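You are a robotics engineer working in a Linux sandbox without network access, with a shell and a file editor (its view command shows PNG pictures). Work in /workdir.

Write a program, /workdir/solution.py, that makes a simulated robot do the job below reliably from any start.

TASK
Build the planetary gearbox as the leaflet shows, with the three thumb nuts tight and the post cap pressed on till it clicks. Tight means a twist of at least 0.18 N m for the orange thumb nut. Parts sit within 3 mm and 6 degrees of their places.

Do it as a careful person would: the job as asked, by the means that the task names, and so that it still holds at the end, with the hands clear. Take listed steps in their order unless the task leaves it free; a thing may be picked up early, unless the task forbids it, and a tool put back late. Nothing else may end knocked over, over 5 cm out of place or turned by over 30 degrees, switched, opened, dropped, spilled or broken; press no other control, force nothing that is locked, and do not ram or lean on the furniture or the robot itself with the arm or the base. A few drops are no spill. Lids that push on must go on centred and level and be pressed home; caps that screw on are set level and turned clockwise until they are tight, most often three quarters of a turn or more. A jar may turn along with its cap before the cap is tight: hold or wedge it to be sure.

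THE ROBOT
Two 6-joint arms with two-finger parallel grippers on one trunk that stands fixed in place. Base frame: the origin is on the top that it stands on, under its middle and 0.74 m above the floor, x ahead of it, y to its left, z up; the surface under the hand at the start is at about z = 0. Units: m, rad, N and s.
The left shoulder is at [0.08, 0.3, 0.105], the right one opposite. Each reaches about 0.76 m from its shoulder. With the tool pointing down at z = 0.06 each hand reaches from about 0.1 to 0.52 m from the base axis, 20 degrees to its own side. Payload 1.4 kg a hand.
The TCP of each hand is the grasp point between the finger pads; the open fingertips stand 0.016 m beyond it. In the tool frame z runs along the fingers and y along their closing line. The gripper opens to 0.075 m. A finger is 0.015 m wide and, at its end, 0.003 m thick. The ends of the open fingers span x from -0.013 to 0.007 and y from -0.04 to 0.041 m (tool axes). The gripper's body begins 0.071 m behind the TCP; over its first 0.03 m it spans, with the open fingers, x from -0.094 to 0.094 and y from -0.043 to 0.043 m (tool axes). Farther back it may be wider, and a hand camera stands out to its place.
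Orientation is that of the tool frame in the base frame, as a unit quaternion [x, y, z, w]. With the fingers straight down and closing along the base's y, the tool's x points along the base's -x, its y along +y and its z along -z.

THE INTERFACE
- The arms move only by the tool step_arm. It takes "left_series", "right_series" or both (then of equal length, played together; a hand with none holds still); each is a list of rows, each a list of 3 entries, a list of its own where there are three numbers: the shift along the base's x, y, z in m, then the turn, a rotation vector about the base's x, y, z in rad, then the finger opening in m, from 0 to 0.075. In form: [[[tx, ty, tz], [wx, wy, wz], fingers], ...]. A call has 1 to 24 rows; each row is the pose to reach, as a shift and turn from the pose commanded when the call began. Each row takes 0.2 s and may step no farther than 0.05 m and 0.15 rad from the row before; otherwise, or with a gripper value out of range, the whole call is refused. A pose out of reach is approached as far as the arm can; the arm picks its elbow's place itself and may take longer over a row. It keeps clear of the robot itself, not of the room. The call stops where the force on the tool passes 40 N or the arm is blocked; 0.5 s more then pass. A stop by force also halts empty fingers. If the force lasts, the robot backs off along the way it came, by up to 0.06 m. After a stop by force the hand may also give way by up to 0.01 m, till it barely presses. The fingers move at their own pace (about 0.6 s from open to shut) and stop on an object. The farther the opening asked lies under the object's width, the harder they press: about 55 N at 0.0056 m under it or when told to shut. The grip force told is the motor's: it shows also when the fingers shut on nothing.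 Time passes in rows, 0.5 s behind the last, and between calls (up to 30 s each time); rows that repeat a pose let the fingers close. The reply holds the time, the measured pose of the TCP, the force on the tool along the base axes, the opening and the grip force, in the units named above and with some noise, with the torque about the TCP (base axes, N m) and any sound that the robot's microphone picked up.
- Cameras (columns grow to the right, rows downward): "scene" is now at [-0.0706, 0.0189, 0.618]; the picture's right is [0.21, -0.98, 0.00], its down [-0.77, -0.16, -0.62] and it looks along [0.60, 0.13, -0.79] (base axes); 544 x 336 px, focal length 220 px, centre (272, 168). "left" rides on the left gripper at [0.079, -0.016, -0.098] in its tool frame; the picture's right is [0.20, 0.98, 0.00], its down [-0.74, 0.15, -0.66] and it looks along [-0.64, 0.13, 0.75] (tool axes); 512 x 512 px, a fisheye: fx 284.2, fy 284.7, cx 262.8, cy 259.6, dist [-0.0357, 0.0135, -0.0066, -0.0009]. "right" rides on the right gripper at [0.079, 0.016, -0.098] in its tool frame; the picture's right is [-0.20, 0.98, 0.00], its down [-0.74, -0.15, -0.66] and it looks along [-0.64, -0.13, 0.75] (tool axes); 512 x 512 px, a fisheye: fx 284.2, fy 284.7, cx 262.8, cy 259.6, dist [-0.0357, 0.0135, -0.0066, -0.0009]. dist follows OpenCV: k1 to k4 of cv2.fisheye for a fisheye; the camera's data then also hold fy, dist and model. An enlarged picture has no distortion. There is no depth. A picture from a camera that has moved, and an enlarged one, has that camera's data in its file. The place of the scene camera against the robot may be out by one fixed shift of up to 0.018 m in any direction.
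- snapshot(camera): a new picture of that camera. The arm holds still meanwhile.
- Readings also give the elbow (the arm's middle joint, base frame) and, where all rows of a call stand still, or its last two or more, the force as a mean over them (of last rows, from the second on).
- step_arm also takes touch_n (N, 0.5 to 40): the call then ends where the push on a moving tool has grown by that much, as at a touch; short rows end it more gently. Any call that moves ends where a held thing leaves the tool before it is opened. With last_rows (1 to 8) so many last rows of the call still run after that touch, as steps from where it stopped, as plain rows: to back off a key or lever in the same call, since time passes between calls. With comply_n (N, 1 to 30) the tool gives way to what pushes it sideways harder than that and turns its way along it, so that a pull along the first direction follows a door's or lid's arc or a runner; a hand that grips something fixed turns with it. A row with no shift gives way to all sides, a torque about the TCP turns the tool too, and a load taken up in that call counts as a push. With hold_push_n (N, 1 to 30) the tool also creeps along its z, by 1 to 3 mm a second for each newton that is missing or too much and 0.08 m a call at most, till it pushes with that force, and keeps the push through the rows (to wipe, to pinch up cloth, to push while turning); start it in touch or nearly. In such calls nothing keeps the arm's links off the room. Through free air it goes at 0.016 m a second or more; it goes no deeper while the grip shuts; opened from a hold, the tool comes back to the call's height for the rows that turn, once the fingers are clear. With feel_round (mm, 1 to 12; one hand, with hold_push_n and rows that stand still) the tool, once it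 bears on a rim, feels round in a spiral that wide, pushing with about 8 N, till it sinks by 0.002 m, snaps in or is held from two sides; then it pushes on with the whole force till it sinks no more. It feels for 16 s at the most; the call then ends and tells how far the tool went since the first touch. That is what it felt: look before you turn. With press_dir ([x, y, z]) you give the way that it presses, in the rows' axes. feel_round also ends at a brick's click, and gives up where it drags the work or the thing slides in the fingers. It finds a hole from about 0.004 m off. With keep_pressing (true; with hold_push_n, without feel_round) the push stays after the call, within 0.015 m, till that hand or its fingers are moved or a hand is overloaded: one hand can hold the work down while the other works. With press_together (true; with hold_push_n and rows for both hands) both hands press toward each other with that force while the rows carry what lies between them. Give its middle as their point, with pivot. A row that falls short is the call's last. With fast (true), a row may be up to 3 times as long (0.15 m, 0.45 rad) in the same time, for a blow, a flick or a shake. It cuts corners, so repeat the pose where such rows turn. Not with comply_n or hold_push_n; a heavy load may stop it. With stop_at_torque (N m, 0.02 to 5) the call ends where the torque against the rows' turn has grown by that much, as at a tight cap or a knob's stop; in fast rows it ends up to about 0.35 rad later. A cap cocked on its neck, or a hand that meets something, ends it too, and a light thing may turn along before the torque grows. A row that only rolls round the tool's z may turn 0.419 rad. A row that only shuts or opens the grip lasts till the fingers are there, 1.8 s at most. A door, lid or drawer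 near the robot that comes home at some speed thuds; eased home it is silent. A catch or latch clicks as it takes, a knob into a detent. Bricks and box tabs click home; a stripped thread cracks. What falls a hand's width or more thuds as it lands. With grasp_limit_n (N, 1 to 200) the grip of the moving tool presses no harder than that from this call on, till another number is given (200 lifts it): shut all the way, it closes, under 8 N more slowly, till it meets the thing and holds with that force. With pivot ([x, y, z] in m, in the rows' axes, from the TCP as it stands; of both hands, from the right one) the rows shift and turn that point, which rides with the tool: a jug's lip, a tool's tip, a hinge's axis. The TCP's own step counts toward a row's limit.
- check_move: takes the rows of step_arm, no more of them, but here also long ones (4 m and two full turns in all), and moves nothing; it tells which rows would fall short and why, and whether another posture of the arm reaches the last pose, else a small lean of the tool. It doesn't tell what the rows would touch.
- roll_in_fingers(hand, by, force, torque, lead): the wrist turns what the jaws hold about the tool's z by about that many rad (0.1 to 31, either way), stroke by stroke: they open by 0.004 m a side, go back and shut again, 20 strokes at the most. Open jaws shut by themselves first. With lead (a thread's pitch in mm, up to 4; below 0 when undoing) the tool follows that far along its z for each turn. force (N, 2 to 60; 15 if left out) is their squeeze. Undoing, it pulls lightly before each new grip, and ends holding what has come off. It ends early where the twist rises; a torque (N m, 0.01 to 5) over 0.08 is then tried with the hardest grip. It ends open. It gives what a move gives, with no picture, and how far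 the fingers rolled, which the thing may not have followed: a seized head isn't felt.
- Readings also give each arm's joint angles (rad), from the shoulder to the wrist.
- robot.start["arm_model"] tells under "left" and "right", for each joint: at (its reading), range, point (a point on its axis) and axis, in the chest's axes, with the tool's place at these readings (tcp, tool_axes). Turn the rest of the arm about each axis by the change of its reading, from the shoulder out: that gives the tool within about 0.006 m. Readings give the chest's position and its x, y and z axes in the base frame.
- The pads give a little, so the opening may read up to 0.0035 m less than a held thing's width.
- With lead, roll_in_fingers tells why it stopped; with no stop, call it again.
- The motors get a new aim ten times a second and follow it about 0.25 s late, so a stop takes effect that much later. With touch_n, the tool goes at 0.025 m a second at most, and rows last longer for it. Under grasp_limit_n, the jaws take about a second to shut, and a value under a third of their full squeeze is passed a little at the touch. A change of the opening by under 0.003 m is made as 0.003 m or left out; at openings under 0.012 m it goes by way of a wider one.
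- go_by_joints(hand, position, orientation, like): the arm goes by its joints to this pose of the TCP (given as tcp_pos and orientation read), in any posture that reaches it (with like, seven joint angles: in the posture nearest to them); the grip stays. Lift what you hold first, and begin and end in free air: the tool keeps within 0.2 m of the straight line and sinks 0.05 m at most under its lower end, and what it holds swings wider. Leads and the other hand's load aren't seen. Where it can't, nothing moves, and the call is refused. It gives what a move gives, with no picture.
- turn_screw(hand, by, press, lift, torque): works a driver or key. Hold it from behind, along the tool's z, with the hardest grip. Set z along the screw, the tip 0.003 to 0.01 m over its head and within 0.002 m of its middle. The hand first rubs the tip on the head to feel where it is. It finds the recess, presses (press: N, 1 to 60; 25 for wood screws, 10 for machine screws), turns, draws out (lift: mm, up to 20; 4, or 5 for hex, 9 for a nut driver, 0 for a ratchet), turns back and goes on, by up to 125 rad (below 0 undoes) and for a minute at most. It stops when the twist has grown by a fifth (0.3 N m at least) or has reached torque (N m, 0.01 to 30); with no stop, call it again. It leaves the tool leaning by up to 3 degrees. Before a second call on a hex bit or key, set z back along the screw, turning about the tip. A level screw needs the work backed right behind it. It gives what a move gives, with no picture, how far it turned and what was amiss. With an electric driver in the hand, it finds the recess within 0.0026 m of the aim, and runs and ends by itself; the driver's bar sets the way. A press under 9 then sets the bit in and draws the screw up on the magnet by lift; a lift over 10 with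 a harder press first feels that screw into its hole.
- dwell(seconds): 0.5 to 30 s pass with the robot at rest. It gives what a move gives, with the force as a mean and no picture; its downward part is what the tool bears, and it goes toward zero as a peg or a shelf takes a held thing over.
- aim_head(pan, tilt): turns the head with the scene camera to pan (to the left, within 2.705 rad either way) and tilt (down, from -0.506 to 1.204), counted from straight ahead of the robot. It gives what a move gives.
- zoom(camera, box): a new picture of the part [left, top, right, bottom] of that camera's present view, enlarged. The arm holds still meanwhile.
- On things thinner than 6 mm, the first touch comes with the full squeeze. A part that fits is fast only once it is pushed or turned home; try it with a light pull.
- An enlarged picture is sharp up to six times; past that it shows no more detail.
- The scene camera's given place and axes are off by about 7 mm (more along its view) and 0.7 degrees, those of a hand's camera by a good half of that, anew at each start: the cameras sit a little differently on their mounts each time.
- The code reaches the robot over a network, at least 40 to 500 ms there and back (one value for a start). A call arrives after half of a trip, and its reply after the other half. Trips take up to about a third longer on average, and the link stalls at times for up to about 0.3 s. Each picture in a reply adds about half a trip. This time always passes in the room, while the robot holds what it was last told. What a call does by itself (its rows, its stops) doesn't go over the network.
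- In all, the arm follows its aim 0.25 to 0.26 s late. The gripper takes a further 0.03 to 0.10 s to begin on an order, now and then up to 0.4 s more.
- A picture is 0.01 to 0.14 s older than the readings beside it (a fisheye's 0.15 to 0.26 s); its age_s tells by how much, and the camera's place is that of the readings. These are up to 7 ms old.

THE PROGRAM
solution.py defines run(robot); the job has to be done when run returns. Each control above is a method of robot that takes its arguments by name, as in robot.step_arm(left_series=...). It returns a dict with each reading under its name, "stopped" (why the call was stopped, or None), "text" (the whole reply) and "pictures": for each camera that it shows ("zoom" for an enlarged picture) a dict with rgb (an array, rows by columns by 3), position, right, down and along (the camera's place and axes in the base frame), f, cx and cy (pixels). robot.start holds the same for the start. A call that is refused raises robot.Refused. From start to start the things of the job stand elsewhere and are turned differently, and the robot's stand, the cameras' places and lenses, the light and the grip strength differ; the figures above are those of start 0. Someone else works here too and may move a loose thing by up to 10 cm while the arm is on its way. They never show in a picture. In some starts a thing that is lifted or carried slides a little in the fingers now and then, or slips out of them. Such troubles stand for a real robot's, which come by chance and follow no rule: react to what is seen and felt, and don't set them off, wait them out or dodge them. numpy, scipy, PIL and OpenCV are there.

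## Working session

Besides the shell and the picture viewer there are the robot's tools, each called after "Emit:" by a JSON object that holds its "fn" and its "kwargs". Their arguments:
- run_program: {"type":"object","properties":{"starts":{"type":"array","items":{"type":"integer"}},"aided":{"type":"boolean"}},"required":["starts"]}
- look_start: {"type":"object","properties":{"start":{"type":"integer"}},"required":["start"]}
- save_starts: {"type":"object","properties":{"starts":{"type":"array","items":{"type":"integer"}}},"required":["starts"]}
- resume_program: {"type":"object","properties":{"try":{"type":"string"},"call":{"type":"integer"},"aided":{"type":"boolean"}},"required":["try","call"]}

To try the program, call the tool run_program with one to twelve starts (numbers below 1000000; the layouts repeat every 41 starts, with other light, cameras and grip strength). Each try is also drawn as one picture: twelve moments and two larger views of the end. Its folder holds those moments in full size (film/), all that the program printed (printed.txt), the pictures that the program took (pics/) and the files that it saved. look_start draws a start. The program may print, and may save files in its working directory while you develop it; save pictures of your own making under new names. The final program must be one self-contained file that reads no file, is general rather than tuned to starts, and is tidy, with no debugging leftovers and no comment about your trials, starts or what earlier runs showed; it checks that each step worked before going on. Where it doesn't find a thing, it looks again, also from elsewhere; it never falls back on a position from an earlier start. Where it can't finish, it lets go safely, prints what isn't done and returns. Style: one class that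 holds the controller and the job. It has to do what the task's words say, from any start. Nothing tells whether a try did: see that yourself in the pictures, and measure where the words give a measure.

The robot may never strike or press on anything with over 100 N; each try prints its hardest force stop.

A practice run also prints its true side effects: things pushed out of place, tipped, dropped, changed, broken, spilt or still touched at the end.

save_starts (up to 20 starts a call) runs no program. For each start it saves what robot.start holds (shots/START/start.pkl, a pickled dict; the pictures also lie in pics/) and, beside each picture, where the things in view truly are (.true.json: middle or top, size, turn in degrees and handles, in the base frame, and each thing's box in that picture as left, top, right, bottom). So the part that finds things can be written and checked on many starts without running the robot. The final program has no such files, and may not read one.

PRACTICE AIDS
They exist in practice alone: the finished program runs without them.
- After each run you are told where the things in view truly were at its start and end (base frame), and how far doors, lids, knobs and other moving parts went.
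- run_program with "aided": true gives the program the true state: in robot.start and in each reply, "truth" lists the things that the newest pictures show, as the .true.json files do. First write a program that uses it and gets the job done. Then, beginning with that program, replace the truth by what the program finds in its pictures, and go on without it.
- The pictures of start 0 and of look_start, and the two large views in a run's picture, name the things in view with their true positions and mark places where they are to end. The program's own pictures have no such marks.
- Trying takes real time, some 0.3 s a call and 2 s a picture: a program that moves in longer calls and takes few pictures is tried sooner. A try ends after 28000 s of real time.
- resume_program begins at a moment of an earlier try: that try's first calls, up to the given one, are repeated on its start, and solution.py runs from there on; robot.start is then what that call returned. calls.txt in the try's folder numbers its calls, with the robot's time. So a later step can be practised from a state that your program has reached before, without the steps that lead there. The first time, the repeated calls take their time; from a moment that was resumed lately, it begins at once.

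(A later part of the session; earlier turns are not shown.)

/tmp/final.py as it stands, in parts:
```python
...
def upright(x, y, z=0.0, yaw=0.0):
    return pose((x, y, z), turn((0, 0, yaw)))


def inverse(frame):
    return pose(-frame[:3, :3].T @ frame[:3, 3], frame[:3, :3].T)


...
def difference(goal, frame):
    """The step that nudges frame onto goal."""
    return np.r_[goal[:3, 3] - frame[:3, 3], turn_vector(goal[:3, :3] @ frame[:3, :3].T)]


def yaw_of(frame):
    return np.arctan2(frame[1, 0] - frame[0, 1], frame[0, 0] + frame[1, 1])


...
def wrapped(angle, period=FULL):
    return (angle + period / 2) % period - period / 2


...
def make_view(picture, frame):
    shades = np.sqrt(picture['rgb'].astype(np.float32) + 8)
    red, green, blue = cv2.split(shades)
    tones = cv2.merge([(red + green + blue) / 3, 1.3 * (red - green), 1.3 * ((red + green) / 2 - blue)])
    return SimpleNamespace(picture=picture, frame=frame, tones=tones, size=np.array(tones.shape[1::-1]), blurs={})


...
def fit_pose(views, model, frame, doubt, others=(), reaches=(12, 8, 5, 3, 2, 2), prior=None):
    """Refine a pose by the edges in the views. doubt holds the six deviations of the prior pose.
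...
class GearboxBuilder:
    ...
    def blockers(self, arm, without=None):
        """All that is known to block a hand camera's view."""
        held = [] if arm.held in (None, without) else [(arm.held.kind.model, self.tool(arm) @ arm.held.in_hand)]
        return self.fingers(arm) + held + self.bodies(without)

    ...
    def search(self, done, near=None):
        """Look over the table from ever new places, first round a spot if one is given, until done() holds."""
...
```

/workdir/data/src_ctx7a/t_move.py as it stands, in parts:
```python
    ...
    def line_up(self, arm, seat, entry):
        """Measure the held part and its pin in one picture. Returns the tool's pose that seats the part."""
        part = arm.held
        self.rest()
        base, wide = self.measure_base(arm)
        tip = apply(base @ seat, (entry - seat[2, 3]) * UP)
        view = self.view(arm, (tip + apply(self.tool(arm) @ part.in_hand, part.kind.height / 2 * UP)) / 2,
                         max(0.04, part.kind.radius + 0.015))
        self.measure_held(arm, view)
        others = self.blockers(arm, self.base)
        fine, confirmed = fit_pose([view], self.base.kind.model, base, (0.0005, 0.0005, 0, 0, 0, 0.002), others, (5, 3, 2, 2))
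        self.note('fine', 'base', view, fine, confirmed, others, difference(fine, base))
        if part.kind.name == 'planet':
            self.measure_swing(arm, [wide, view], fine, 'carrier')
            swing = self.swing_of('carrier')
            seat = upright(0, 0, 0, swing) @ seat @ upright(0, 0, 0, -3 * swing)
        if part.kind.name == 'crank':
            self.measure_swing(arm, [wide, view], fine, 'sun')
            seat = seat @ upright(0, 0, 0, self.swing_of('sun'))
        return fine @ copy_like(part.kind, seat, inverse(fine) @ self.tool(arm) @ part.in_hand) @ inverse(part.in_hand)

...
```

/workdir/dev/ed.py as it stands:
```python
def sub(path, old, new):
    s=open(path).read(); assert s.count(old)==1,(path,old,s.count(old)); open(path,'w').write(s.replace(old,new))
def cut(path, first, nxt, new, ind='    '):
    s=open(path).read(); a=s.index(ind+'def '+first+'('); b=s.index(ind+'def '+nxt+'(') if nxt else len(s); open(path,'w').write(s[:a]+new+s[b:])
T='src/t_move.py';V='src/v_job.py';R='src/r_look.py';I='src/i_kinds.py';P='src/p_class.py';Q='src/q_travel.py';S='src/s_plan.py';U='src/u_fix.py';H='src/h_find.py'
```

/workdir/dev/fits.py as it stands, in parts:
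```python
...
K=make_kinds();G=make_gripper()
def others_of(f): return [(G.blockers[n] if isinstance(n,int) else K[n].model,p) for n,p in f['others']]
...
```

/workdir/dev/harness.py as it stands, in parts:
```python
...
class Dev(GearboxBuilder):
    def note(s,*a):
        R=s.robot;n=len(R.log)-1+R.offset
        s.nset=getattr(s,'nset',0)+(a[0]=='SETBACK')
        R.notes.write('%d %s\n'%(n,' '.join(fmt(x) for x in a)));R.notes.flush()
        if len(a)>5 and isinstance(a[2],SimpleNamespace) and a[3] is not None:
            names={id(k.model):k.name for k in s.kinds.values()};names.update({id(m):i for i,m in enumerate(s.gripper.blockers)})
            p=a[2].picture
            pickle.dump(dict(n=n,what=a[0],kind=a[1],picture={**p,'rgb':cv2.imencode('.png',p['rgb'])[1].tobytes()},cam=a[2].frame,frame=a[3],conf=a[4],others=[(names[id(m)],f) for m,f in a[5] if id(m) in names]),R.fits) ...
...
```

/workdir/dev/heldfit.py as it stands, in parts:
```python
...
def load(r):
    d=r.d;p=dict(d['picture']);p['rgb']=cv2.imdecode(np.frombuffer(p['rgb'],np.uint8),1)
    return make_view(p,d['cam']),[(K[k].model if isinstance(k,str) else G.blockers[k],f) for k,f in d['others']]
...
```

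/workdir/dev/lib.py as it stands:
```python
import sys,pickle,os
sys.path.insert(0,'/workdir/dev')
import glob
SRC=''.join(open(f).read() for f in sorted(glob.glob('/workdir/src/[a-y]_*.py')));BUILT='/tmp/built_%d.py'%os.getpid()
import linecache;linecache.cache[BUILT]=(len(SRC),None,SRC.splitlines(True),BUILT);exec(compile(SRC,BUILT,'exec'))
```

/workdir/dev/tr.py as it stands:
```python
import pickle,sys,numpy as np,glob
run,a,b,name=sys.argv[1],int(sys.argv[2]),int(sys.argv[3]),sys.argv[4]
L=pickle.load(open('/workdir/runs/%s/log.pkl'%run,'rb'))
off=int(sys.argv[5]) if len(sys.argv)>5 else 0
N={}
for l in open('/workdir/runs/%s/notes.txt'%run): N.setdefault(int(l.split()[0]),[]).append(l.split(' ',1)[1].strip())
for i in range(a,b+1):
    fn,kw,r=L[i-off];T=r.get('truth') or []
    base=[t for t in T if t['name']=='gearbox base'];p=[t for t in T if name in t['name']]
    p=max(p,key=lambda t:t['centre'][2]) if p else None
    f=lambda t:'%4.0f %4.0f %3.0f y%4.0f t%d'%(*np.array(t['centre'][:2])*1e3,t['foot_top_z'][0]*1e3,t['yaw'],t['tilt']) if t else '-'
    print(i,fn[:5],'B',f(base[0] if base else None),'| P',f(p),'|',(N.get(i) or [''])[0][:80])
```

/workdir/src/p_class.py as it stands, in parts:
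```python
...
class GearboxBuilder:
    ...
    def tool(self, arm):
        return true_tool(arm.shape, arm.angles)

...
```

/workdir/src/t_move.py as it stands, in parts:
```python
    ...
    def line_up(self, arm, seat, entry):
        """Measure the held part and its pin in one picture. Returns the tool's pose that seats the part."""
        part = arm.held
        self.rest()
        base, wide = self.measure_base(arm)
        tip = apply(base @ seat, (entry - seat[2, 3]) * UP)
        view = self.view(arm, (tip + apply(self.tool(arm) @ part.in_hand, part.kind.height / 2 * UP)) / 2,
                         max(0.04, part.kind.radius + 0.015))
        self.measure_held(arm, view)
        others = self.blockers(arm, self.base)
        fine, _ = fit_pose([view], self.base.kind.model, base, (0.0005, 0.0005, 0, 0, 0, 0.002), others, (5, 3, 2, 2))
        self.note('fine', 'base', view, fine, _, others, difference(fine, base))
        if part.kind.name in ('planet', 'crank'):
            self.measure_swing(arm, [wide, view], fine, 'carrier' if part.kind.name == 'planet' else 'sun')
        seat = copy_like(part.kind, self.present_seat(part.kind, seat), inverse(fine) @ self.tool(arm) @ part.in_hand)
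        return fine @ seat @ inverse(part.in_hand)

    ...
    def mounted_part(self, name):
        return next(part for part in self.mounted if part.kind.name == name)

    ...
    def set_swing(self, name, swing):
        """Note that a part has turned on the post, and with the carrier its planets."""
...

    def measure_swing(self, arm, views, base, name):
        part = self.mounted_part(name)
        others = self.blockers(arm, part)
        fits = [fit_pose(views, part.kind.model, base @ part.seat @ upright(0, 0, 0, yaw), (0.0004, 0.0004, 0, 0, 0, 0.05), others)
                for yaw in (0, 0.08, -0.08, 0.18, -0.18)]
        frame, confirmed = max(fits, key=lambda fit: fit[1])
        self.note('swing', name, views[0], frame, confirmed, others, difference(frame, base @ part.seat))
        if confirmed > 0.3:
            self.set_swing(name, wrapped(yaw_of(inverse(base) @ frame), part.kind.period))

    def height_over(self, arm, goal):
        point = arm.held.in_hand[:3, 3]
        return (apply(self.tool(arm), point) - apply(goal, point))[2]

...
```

```bash
cd /workdir; python dev/tr.py 039_start256 1399 1476 sun | cut -c1-130 | awk 'NR%1==0' | grep -E 'swing|seen|feel|base|held' | head -60; python dev/tr.py 039_start256 1399 1412 crank | cut -c1-100; cat dev/fits.py | head -30
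```

```text
1399 zoom B  374  272   0 y -82 t0 | P  365  270  27 y  99 t0 | base base  (358.2 271.0 0.2 y-82.5 t0.0) 0.5035  [0.3 -1.6 0.2|0.0
1400 zoom B  374  272   0 y -82 t0 | P  365  270  27 y  99 t0 | held crank  (356.8 272.0 80.3 y-80.8 t0.7) 0.736  [-0.0 0.1 -0.0|-
1404 zoom B  374  272   0 y -82 t0 | P  365  270  27 y  99 t0 | base base  (357.9 272.2 0.3 y-82.2 t0.0) 0.5046  [-0.3 1.2 0.3|-0.
1405 zoom B  374  272   0 y -82 t0 | P  365  270  27 y  99 t0 | held crank  (357.7 271.6 79.7 y-80.1 t1.0) 0.7465  [0.0 -0.1 0.1|-
1406 step_ B  374  272   0 y -82 t0 | P  365  270  27 y  99 t0 | feel 2.2 0.002501 [2.4 0.8 0.3|0.2 -1.2 1.5]
1407 step_ B  374  272   0 y -82 t0 | P  365  270  27 y  99 t0 | feel 0.7 0.001085 [0.7 -0.2 0.4|0.2 -1.4 1.4]
1408 step_ B  374  272   0 y -82 t0 | P  365  270  27 y  99 t0 | feel -1.3 0.0005907 [0.7 -0.4 1.9|-0.0 -1.3 1.3]
1409 step_ B  374  272   0 y -82 t0 | P  365  270  27 y  99 t0 | feel -3.3 0.0002817 [0.4 -0.7 3.6|0.1 -1.4 1.2]
1410 step_ B  374  272   0 y -82 t0 | P  365  270  27 y  99 t1 | feel -5 -0.0006154 [0.4 -1.0 4.4|0.1 -1.4 1.1]
1417 zoom B  374  272   0 y -82 t0 | P  365  270  27 y  99 t0 | base base  (358.2 272.0 0.2 y-82.4 t0.0) 0.5124  [0.2 -0.2 0.2|0.0
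1418 zoom B  374  272   0 y -82 t0 | P  365  270  27 y  99 t0 | held crank  (357.3 272.3 81.1 y-83.7 t2.3) 0.7257  [-0.1 -0.1 -0.0
1419 step_ B  374  272   0 y -82 t0 | P  365  270  27 y  99 t0 | feel 2.2 0.001533 [-0.3 0.3 -0.7|-0.3 0.5 -0.3]
1420 step_ B  374  272   0 y -82 t0 | P  365  270  27 y  99 t0 | feel 0.7 0.0008061 [0.1 0.1 0.1|-0.3 0.2 -0.3]
1421 step_ B  374  272   0 y -82 t0 | P  365  270  27 y  99 t0 | feel -1.3 0.0001993 [-0.1 -0.3 1.5|-0.2 0.2 -0.5]
1422 step_ B  374  272   0 y -82 t0 | P  365  270  27 y  99 t0 | feel -3.3 -1.121e-05 [-0.2 0.1 3.3|-0.2 0.1 -0.5]
1423 step_ B  374  272   0 y -82 t0 | P  365  270  27 y  99 t0 | feel -5 -0.0005227 [-0.3 0.2 4.5|-0.1 -0.1 -0.3]
1430 zoom B  374  272   0 y -82 t0 | P  365  270  27 y  99 t0 | base base  (357.9 271.5 0.0 y-82.3 t0.0) 0.5175  [-0.3 -0.5 0.0|-0
1431 zoom B  374  272   0 y -82 t0 | P  365  270  27 y  99 t0 | held crank  (357.5 272.6 79.3 y-83.6 t0.1) 0.7166  [-0.0 -0.0 0.0|
1432 step_ B  374  272   0 y -82 t0 | P  365  270  27 y  99 t0 | feel 2.2 0.002336 [0.6 0.1 0.1|0.1 -0.2 1.1]
1433 step_ B  374  272   0 y -82 t0 | P  365  270  27 y  99 t0 | feel 0.7 0.001909 [1.3 0.5 1.2|0.1 -0.4 1.1]
1434 step_ B  374  272   0 y -82 t0 | P  365  270  27 y  99 t0 | feel -1.3 0.0003292 [0.2 0.1 1.6|0.2 -0.3 1.1]
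1435 step_ B  374  272   0 y -82 t0 | P  365  270  27 y  99 t0 | feel -3.3 2.271e-05 [0.1 0.4 3.3|0.1 -0.3 0.9]
1436 step_ B  374  272   0 y -82 t0 | P  365  270  27 y  99 t0 | feel -5 5.166e-06 [0.3 0.6 5.0|0.0 -0.5 0.8]
1443 zoom B  374  272   0 y -82 t0 | P  365  270  27 y  99 t0 | base base  (358.0 270.7 0.2 y-82.4 t0.0) 0.6386  [0.1 -0.9 0.2|-0.
1444 zoom B  374  272   0 y -82 t0 | P  365  270  27 y  99 t0 | held crank  (357.3 271.5 78.8 y-89.6 t0.3) 0.7127  [-0.0 -0.0 0.0|
1445 step_ B  374  272   0 y -82 t0 | P  365  270  27 y  99 t0 | feel 2.2 0.001236 [2.1 -1.0 -1.0|0.0 -0.5 -1.4]
1446 step_ B  374  272   0 y -82 t0 | P  365  270  27 y  99 t1 | feel 0.7 0.0009293 [2.0 -0.0 0.2|0.0 -0.5 -0.8]
1447 step_ B  374  272   0 y -82 t0 | P  365  270  27 y  99 t1 | feel -1.3 0.000438 [1.5 -0.3 1.7|0.1 -0.5 -0.7]
1448 step_ B  374  272   0 y -82 t0 | P  365  270  27 y  99 t1 | feel -3.3 -8.031e-05 [1.8 0.1 3.2|0.1 -0.6 -0.7]
1449 step_ B  374  272   0 y -82 t0 | P  364  270  27 y  99 t1 | feel -5 -0.0003906 [1.6 0.5 4.6|0.1 -0.7 -0.6]
1456 zoom B  374  272   0 y -82 t0 | P  365  270  27 y  99 t0 | base base  (357.8 270.9 0.1 y-82.5 t0.0) 0.5838  [-0.1 0.3 0.1|0.0
1457 zoom B  374  272   0 y -82 t0 | P  365  270  27 y  99 t0 | held crank  (357.6 270.6 78.8 y-79.7 t0.2) 0.7252  [0.0 -0.1 0.0|-
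1458 step_ B  374  272   0 y -82 t0 | P  365  270  27 y  99 t0 | feel 2.2 0.001273 [1.5 -1.0 -0.9|0.0 -0.2 -0.2]
1459 step_ B  374  272   0 y -82 t0 | P  365  270  27 y  99 t0 | feel 0.7 0.001169 [1.3 -0.2 0.5|-0.0 -0.3 0.1]
1460 step_ B  374  272   0 y -82 t0 | P  365  270  27 y  99 t0 | feel -1.3 0.0006656 [1.0 -0.3 2.0|-0.0 -0.3 0.5]
1461 step_ B  374  272   0 y -82 t0 | P  365  270  27 y  99 t0 | feel -3.3 0.0003641 [0.9 0.2 3.7|-0.0 -0.3 0.5]
1462 step_ B  374  272   0 y -82 t0 | P  365  270  27 y  99 t1 | feel -5 -0.0001786 [0.6 -0.2 4.8|0.0 -0.7 0.5]
1469 zoom B  374  272   0 y -82 t0 | P  365  270  27 y  99 t0 | base base  (357.8 271.5 0.2 y-82.4 t0.0) 0.5959  [-0.0 0.6 0.2|0.0
1470 zoom B  374  272   0 y -82 t0 | P  365  270  27 y  99 t0 | held crank  (357.5 271.8 80.4 y-73.9 t0.4) 0.7105  [-0.0 0.1 -0.1|
1471 step_ B  374  272   0 y -82 t0 | P  365  270  27 y  99 t0 | feel 2.2 0.0006065 [-0.3 0.3 -1.6|0.2 0.2 0.1]
1472 step_ B  374  272   0 y -82 t0 | P  365  270  27 y  99 t0 | feel 0.7 0.0004073 [-0.2 0.7 -0.3|0.1 0.2 0.0]
1473 step_ B  374  272   0 y -82 t0 | P  365  270  27 y  99 t0 | feel -1.3 0.0001029 [-0.2 -0.1 1.4|0.1 0.2 -0.2]
1474 step_ B  374  272   0 y -82 t0 | P  365  270  27 y  99 t0 | feel -3.3 -0.0001784 [-0.2 0.1 3.1|0.1 0.3 -0.2]
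1475 step_ B  374  272   0 y -82 t0 | P  365  270  27 y  99 t0 | feel -5 -0.0004058 [-0.4 0.2 4.6|0.1 0.1 -0.3]
1399 zoom B  374  272   0 y -82 t0 | P  365  259  79 y -81 t1 | base base  (358.2 271.0 0.2 y-82.5 t
1400 zoom B  374  272   0 y -82 t0 | P  365  259  79 y -81 t1 | held crank  (356.8 272.0 80.3 y-80.8
1401 step_ B  374  272   0 y -82 t0 | P  367  257  79 y -80 t1 | 
1402 step_ B  374  272   0 y -82 t0 | P  366  257  78 y -80 t1 | 
1403 dwell B  374  272   0 y -82 t0 | P  366  257  78 y -80 t1 | 
1404 zoom B  374  272   0 y -82 t0 | P  366  257  78 y -80 t1 | base base  (357.9 272.2 0.3 y-82.2 t
1405 zoom B  374  272   0 y -82 t0 | P  366  257  78 y -80 t1 | held crank  (357.7 271.6 79.7 y-80.1
1406 step_ B  374  272   0 y -82 t0 | P  368  259  78 y -82 t1 | feel 2.2 0.002501 [2.4 0.8 0.3|0.2 
1407 step_ B  374  272   0 y -82 t0 | P  367  259  77 y -82 t1 | feel 0.7 0.001085 [0.7 -0.2 0.4|0.2
1408 step_ B  374  272   0 y -82 t0 | P  367  258  77 y -82 t1 | feel -1.3 0.0005907 [0.7 -0.4 1.9|-
1409 step_ B  374  272   0 y -82 t0 | P  366  258  77 y -82 t1 | feel -3.3 0.0002817 [0.4 -0.7 3.6|0
1410 step_ B  374  272   0 y -82 t0 | P  367  259  76 y -83 t2 | feel -5 -0.0006154 [0.4 -1.0 4.4|0.
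1411 step_ B  374  272   0 y -82 t0 | P  369  258  88 y -84 t2 | 
1412 step_ B  374  272   0 y -82 t0 | P  368  258  86 y -84 t2 | 
exec(open('/workdir/dev/lib.py').read())
from mont import monta
def load(run,only=None):
    F=[];h=open(sorted(glob.glob('/workdir/runs/%s/fits.pkl'%run)+glob.glob('/workdir/runs/%s_*/fits.pkl'%run))[0],'rb')
    while h.peek(1):
        f=pickle.load(h);F+=[x for x in (f if isinstance(f,list) else [f]) if only is None or x['n'] in only]
    for f in F: f['picture']['rgb']=cv2.imdecode(np.frombuffer(f['picture']['rgb'],np.uint8),1) if isinstance(f['picture']['rgb'],bytes) else f['picture']['rgb']
    return F
K=make_kinds();G=make_gripper()
def others_of(f): return [(G.blockers[n] if isinstance(n,int) else K[n].model,p) for n,p in f['others']]
def draw(f,frame=None,im=None,col=(255,0,255)):
    v=make_view(f['picture'],f['cam']);m=K[f['kind']].model;frame=f['frame'] if frame is None else frame
    im=np.uint8(255*(f['picture']['rgb']/255.)**0.75) if im is None else im
    idx,_=visible_edges(v,m,frame,others_of(f),350)
    for x,y in np.rint(pixels_of(v,apply(frame,m.points[idx]))).astype(int): im[y:y+2,x:x+2]=col
    return im
if __name__=='__main__':
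    F=load(sys.argv[1],list(map(int,sys.argv[2].split(','))));ims=[];lab=[]
    for n in map(int,sys.argv[2].split(',')):
        fs=[f for f in F if f['n']==n];im=None
        for f,c in zip(fs,[(255,0,255),(0,255,0),(255,255,0)]): im=draw(f,im=im,col=c)
        ims.append(im[::-1,::-1]);lab.append('%d '%n+' '.join('%s %.2f'%(f['what'],f['conf']) for f in fs))
    monta(ims,cols=int(sys.argv[3]) if len(sys.argv)>3 else 3,labels=lab,scale=float(sys.argv[4]) if len(sys.argv)>4 else 1)
```

```bash
cd /workdir/dev; python fits.py 039_start256 1391,1392,1404,1405,1430,1431 3 0.8; ls /tmp/m.png
```

```text
/tmp/m.png
```

View /tmp/m.png

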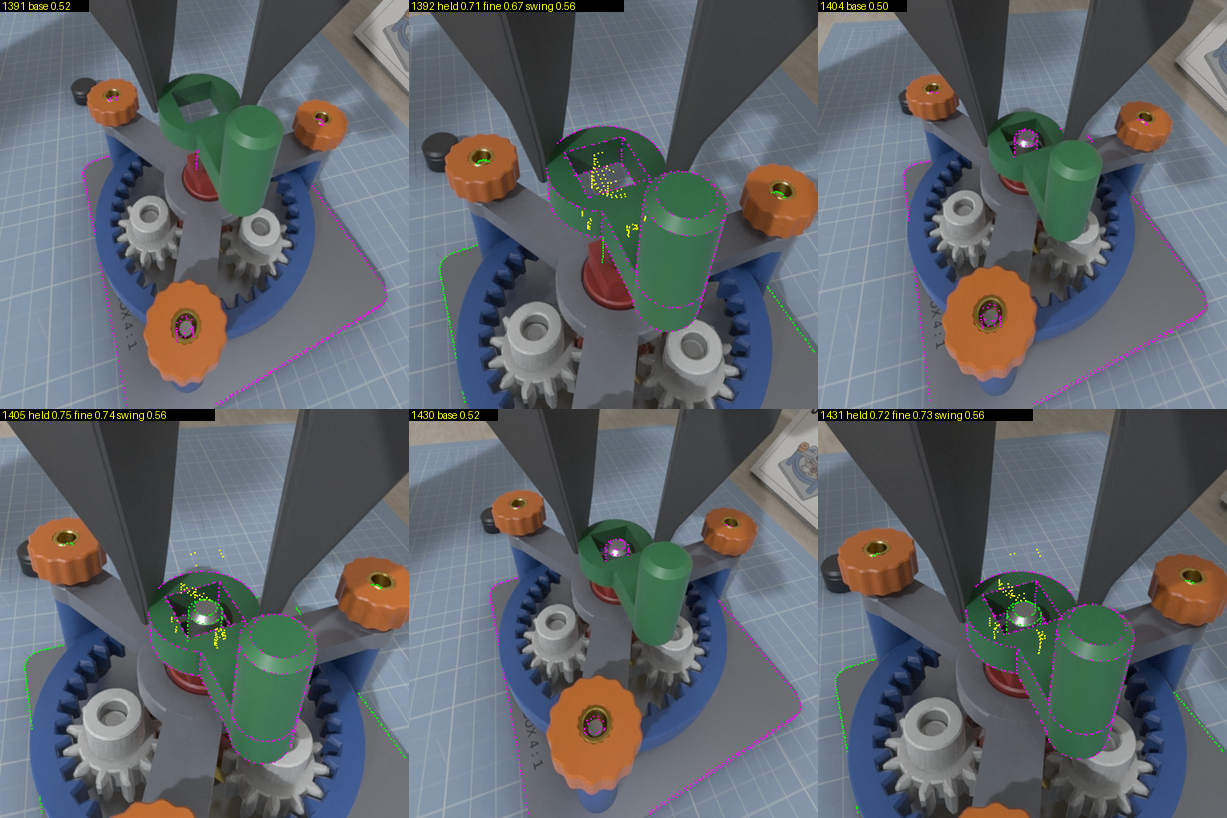

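```bash
cd /workdir; cat > /tmp/c6.py <<'E'
import pickle,sys,glob,re
for d in sorted(glob.glob('/workdir/runs/03[79]_*')):
    L=pickle.load(open(d+'/log.pkl','rb'));out=[];z=0
    def T(n,name):
        for i in range(n,0,-1):
            b=[t for t in L[i][2].get('truth') or [] if t['name']==name]
            if b: return b[0]
    for l in open(d+'/notes.txt'):
        m=re.match(r'(\d+) held crank +\(\S+ \S+ (\S+) ',l)
        if m: z=float(m.group(2))
        m=re.match(r'(\d+) (swing|on pin) sun +\(\S+ \S+ \S+ y(\S+) t\S+\) (\S+)',l)
        if m:
            n=int(m.group(1));e=(float(m.group(3))-T(n,'sun gear')['yaw']+45)%90-45
            out.append(('P' if m.group(2)!='swing' else 'H' if z>95 else 'l')+'%.1f'%e)
    print(d[-12:],' '.join(out))
E
python /tmp/c6.py
```

```text
/037_start16 P-0.1 H-0.3 l-0.2
/037_start17 P0.1 H0.5 l1.3 l-3.7 l-3.5
037_start170 P0.3 H1.7 l0.5 l0.4
/037_start18 P-0.1 H0.0 l-0.7 l-0.6 l-0.6
/037_start19 P-0.3 H0.4 l11.6 l0.1 l4.1 l0.0
/037_start20 
/037_start94 P-0.4 H0.2 l0.3
/037_start96 P-0.5 H0.6 l4.9 l8.9 l-0.7
039_start248 P0.2 H0.3 l-4.3
039_start250 P0.3 H0.6 l0.6
039_start254 P-0.5 H4.2 l3.9 l4.2 l0.3 l0.6
039_start255 P0.2 H0.0 l0.1
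039_start256 P0.0 H0.2 l0.4 l-2.6 l-3.3 l-8.4 l1.2 l7.1 l1.1 H0.1 l4.7 l4.6
039_start257 P0.0 H0.8 l-0.1
039_start259 P0.0 H0.5 l0.9 l-2.9 l-2.6
039_start266 P-0.2 H0.0 l-0.3
```

```bash
cd /workdir; cat > /tmp/c7.py <<'E'
import pickle,sys,glob,re
for d in sorted(glob.glob('/workdir/runs/03[79]_*')):
    L=pickle.load(open(d+'/log.pkl','rb'));out=[];z=0
    def T(n,name):
        for i in range(n,0,-1):
            b=[t for t in L[i][2].get('truth') or [] if t['name']==name]
            if b: return b[0]
    for l in open(d+'/notes.txt'):
        m=re.match(r'(\d+) (swing|on pin) carrier +\(\S+ \S+ \S+ y(\S+) t\S+\) (\S+)',l)
        if m:
            n=int(m.group(1));e=(float(m.group(3))-T(n,'planet carrier')['yaw']+60)%120-60
            out.append('%.1f'%e)
    print(d[-12:],' '.join(out))
E
python /tmp/c7.py
cat > /tmp/c8.py <<'E'
import sys;sys.argv=['x']
exec(open('/workdir/dev/fits.py').read().split("if __name__")[0])
import re
for run in ('039_start254','037_start170','039_start257'):
    L=[l for l in open('/workdir/runs/%s/notes.txt'%run) if ' swing sun' in l][:1];n=int(L[0].split()[0])
    F=load(run,[n]);sw=[f for f in F if f['what']=='swing'][0];fine=[f for f in F if f['what']=='fine'][0]
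    views=[make_view(f['picture'],f['cam']) for f in (sw,fine)]
    err=float(re.search(r'(\S+)\]',L[0]).group(1));prior=sw['frame']@upright(0,0,0,-np.radians(err))
    print(run,[(round(np.degrees(yaw_of(inverse(prior)@f)),1),round(float(c),3)) for f,c in [fit_pose(views,K['sun'].model,prior@upright(0,0,0,y),(0.0004,0.0004,0,0,0,0.05),others_of(sw)) for y in (0,.08,-.08,.18,-.18)]])
E
cd dev; python /tmp/c8.py
```

```text
/037_start16 -0.3 -0.3 -0.2 -0.1 0.0 0.1 -0.2 -0.1 -0.1 -0.7
/037_start17 0.1 -0.1 0.1 0.1 -0.1 -0.3 0.0 -0.3 -0.4 -0.5 -0.9
037_start170 -0.4 -0.3 -0.5 -0.6 -0.5 0.4 0.2 0.2 0.0 0.1 0.3 0.4 0.6
/037_start18 0.3 0.0 0.2 0.4 0.4 -0.4 -0.2 -0.3 0.5 0.5 0.7 -0.1
/037_start19 0.2 0.4 0.3 0.2 -0.4 -0.5 -0.4 -0.5 -0.2 -0.3 -0.4 -0.3 0.0 -0.1 0.4 0.6 0.4 -0.3
/037_start20 0.5 0.4 0.5 -0.2 -0.3 -0.3 -0.1 -0.2
/037_start94 -0.1 0.2 0.0 0.0 0.1 0.3 0.0 -0.1 -0.3 0.3 0.2 0.4
/037_start96 0.3 0.1 0.3 0.0 -0.1 -0.3 0.1 -0.4 -0.4 0.6
039_start248 -0.6 -0.4 -0.7 -0.7 -0.3 -0.7 -0.4 -0.5 -0.7 -0.5 -0.9
039_start250 -0.3 -0.4 -0.3 -0.3 -0.7 -0.4 -0.3 -0.3 -0.4 -0.4 -0.3
039_start254 0.2 0.3 0.1 0.0 -0.1 -0.3 -0.3 -1.1 -0.6 -0.6 0.6
039_start255 0.0 0.2 0.0 0.0 0.2 0.0 0.3 0.0 0.1 -0.4 -0.4 -0.6 -0.4
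039_start256 0.0 0.0 -0.1 0.0 0.2 -0.1 -0.3 -0.5 -0.5 0.1
039_start257 -0.3 -0.4 -0.4 0.4 0.4 0.2 0.3 0.0 0.0 -0.4
039_start259 0.1 0.2 0.1 -0.1 -0.3 -0.4 0.4 0.3 0.6 -2.3
039_start266 -0.4 -0.6 -0.3 0.2 0.3 0.5 0.6 0.2 0.2 1.3 0.8
039_start254 [(np.float64(0.1), 0.454), (np.float64(4.4), 0.455), (np.float64(-3.9), 0.464), (np.float64(10.3), 0.349), (np.float64(-10.7), 0.448)]
037_start170 [(np.float64(0.5), 0.471), (np.float64(3.4), 0.433), (np.float64(-3.6), 0.429), (np.float64(10.4), 0.368), (np.float64(-10.9), 0.364)]
039_start257 [(np.float64(0.4), 0.531), (np.float64(2.6), 0.511), (np.float64(-3.5), 0.495), (np.float64(9.5), 0.43), (np.float64(-10.5), 0.413)]
```

```bash
cd /workdir; cat > /tmp/e.py <<'E'
exec(open('dev/ed.py').read())
sub(T,"""        if part.kind.name in ('planet', 'crank'):
            self.measure_swing(arm, [wide, view], fine, 'carrier' if part.kind.name == 'planet' else 'sun')
""","""        if part.kind.name == 'planet':
            self.measure_swing(arm, [wide, view], fine, 'carrier')
        elif part.kind.name == 'crank' and (self.tool(arm) @ part.in_hand)[2, 3] > entry + 0.02:
            self.measure_swing(arm, [wide, view], fine, 'sun')
""")
cut(T,'measure_swing','height_over','''    def measure_swing(self, arm, views, base, name):
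        """Refine how far a mounted part is turned on the post; in doubt it has stayed as it was."""
        part = self.mounted_part(name)
        others, doubt, yaws = self.blockers(arm, part), (0.0004, 0.0004, 0, 0, 0, 0.05), (0, 0.08, -0.08, 0.18, -0.18)
        fits = [fit_pose(views, part.kind.model, base @ part.seat @ upright(0, 0, 0, yaw), doubt, others)
                for yaw in yaws]
        frame, confirmed = fits[np.argmax([fit[1] - 0.3 * abs(yaw) for fit, yaw in zip(fits, yaws)])]
        self.note('swing', name, views[0], frame, confirmed, others, difference(frame, base @ part.seat))
        if confirmed > 0.3:
            self.set_swing(name, wrapped(yaw_of(inverse(base) @ frame), part.kind.period))

''')
E
python /tmp/e.py; grep -n '.\{121,\}' src/*.py | grep -v 'self.note('
```

```text
src/c_parts.py:28:        'bearing': ([turned([(13.9, 0), (15, 1.1), (15, 7.9), (13.9, 9), (12.2, 9), (12.19, 8.7), (8.01, 8.7), (8, 9)])],
src/c_parts.py:37:        'sun': ([gear([(12.2, 1.57), (14.1, 2.06), (17.05, 0.73)], [(11.7, 0.8), (14.1, 0.5), (15.85, 0.2)], np.pi / 12),
src/f_grid.py:52:    return (unit(points)[..., 2] > 0.7) & (points[..., 1] < 0.05 * points[..., 2]) & (np.linalg.norm(points, axis=-1) < farthest)
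src/f_grid.py:128:        bold = np.bincount(number[lines], strength[lines], GRID_BOLD) / (np.bincount(number[lines], None, GRID_BOLD) + 9)
src/g_room.py:17:        np.maximum.at(heights, tuple(index[inside].T), np.clip(np.rint(points[inside, 2] / MM), 0, 250).astype(np.uint8))
src/g_room.py:33:                       [-18, 32, -68, 32], [-18, -32, -68, 32], [-15, 0, -25, 36], [0, 0, 0, 20], [35, 0, -120, 18]]) * MM
src/h_find.py:88:                              for yaw in (np.linspace(-0.15, 0.15, 7) if period else [0.0])), key=lambda match: match[0]))
src/i_kinds.py:39:        'crank': [((0, 0), yaw + way, 31, 1.5, 0.3 * abs(yaw)) for yaw in np.linspace(-0.6, 0.6, 7) for way in BOTH_WAYS]}
src/i_kinds.py:77:    return [grip for grip in grips if not filled(kind.model, apply(grip.tool, hand_points(gripper, grip.width + 2 * MM))).any()]
src/i_kinds.py:97:    trials = {name: [upright(0, 0, 0, yaw) for yaw in np.linspace(-0.08, 0.08, 9)] for name in ('carrier', 'ring', 'cover', 'crank')}
src/i_kinds.py:102:    leans = [upright(SHOULDER, 0) @ pose(rotation=turn((0, lean, 0))) @ upright(-SHOULDER, 0) for lean in (0, 0.1, 0.2, 0.3)]
src/i_kinds.py:112:            standoff=THREAD * (name == 'nut'), wide=name in ('ring', 'cover'), leans=leans if name == 'crank' else leans[:1],
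src/p_class.py:33:        self.other_kit = make_model([prism(boxed(-340, 0, -200, -80), 0, 36), prism(boxed(-340, 0, -400, -200), 0, 100)],
src/q_travel.py:126:        postures, shown = self.lookouts(arm, table_spots(mat.near + 0.03, mat.far, mat.right + 0.03, mat.left), 0.4, 2000)
src/q_travel.py:149:                        shot.seen = camera_by_grid(shot.picture, true_tool(shape, shot.angles) @ shape.camera, span, askew)
src/q_travel.py:162:        arm.tint = np.median([tint for tint in (mat_tint(view.picture, view.frame) for view in views) if tint is not None], 0)
src/r_look.py:27:                trials += [([found[0] @ inverse(rest) @ upright(0, 0, 0, way + yaw) @ rest for yaw in np.linspace(-0.5, 0.5, 11)],
src/r_look.py:36:                frames = [nudged(frame, yaw * np.eye(6)[5]) @ roll for yaw in np.linspace(-0.1, 0.1, 5) for roll in kind.trials]
src/r_look.py:54:        return max(1, [step[0] for step in STEPS].count(kind.name)) - sum(part is not None and part.kind is kind for part in known)
src/r_look.py:59:        kinds = [kind for kind in self.kinds.values() if self.lacking(kind) > 0 or any(part.kind is kind for part in self.loose)]
src/r_look.py:60:        guesses = [(score, guess, kind) for kind in kinds for rest in kind.rests for score, guess in sightings(floor, kind, rest)
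src/s_plan.py:36:                         self.strain(arm, frame @ grip.tool, grip.width + PICK_SLACK, land, PICK_LIFT, 2.5 * MM) + grip.cost
src/s_plan.py:48:                    known[key] = self.strain(arm, tool, grip.width + RELEASE_SLACK, land, CLEAR_HEIGHT - frame[2, 3], MM)
src/s_plan.py:54:        land, others = (relief(self.bodies(without) + self.fixtures(), part.pose[:3, 3], 0.2, MM) for without in (None, part))
src/s_plan.py:55:        grips = [grip for grip in grips if room_in(others, apply(part.pose, swept_points(part.kind, grip, self.gripper))) > 0]
src/s_plan.py:56:        return [(self.strain(arm, part.pose @ grip.tool, opening_for(grip, PICK_SLACK), land, PICK_LIFT, 2 * MM) + grip.cost
src/s_plan.py:66:            options.append((pick[row] + seating[row, column] + hurdle(arm), arm, kind.grips[row], copies(kind, seat)[column]))
src/s_plan.py:106:            strains = [self.strain(arm, frame @ inverse(part.in_hand), arm.width + 0.009, land, PICK_LIFT, 5 * MM, False)
src/t_move.py:62:            trials = [pinch @ pose(rotation=turn((0, lean, yaw))) @ inverse(pinch) @ prior for yaw in np.linspace(-0.14, 0.14, 9)]
src/t_move.py:72:        """Refine the base's pose; if it has slid, search more widely. Returns the pose as it shows from here, and the view."""
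src/t_move.py:161:        """Sink the held part to a height over the goal, unless it takes more than that push. Tells whether it got there."""
src/t_move.py:163:        while self.height_over(arm, goal) > bottom + 0.8 * MM and not (self.clicks > clicks and arm.held.kind.name == 'cap'):
src/t_move.py:174:        """Hover just over the pin, look again and come straight down. Returns the newest goal and whether the pin is in."""
src/t_move.py:195:        """Push the threaded part down to its seat. A gear whose teeth butt is eased, turned a little and tried again."""
src/t_move.py:225:        self.let_go(arm, arm.width + 0.0015, max(0.02, CLEAR_HEIGHT - kind.standoff - seat[2, 3] - arm.goal[2, 3] + goal[2, 3]))
src/u_fix.py:11:            free = [self.strain(arm, tool, grip.width + STROKE_SLACK, land, NUT_LIFT, 3 * MM) < np.inf for tool in tools]
src/v_job.py:5:        """Bring an open hand over a place on the base, as if to take a part from there. Returns the arm and the grip."""
src/v_job.py:84:        """After a setback: draw the working hand up, find the base if it is gone, and stand what is held on the table."""
src/v_job.py:156:            print('Stopped because %s. Not done: %s.' % (failure, ', '.join(step[0] for step in STEPS[len(self.mounted):])))
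```

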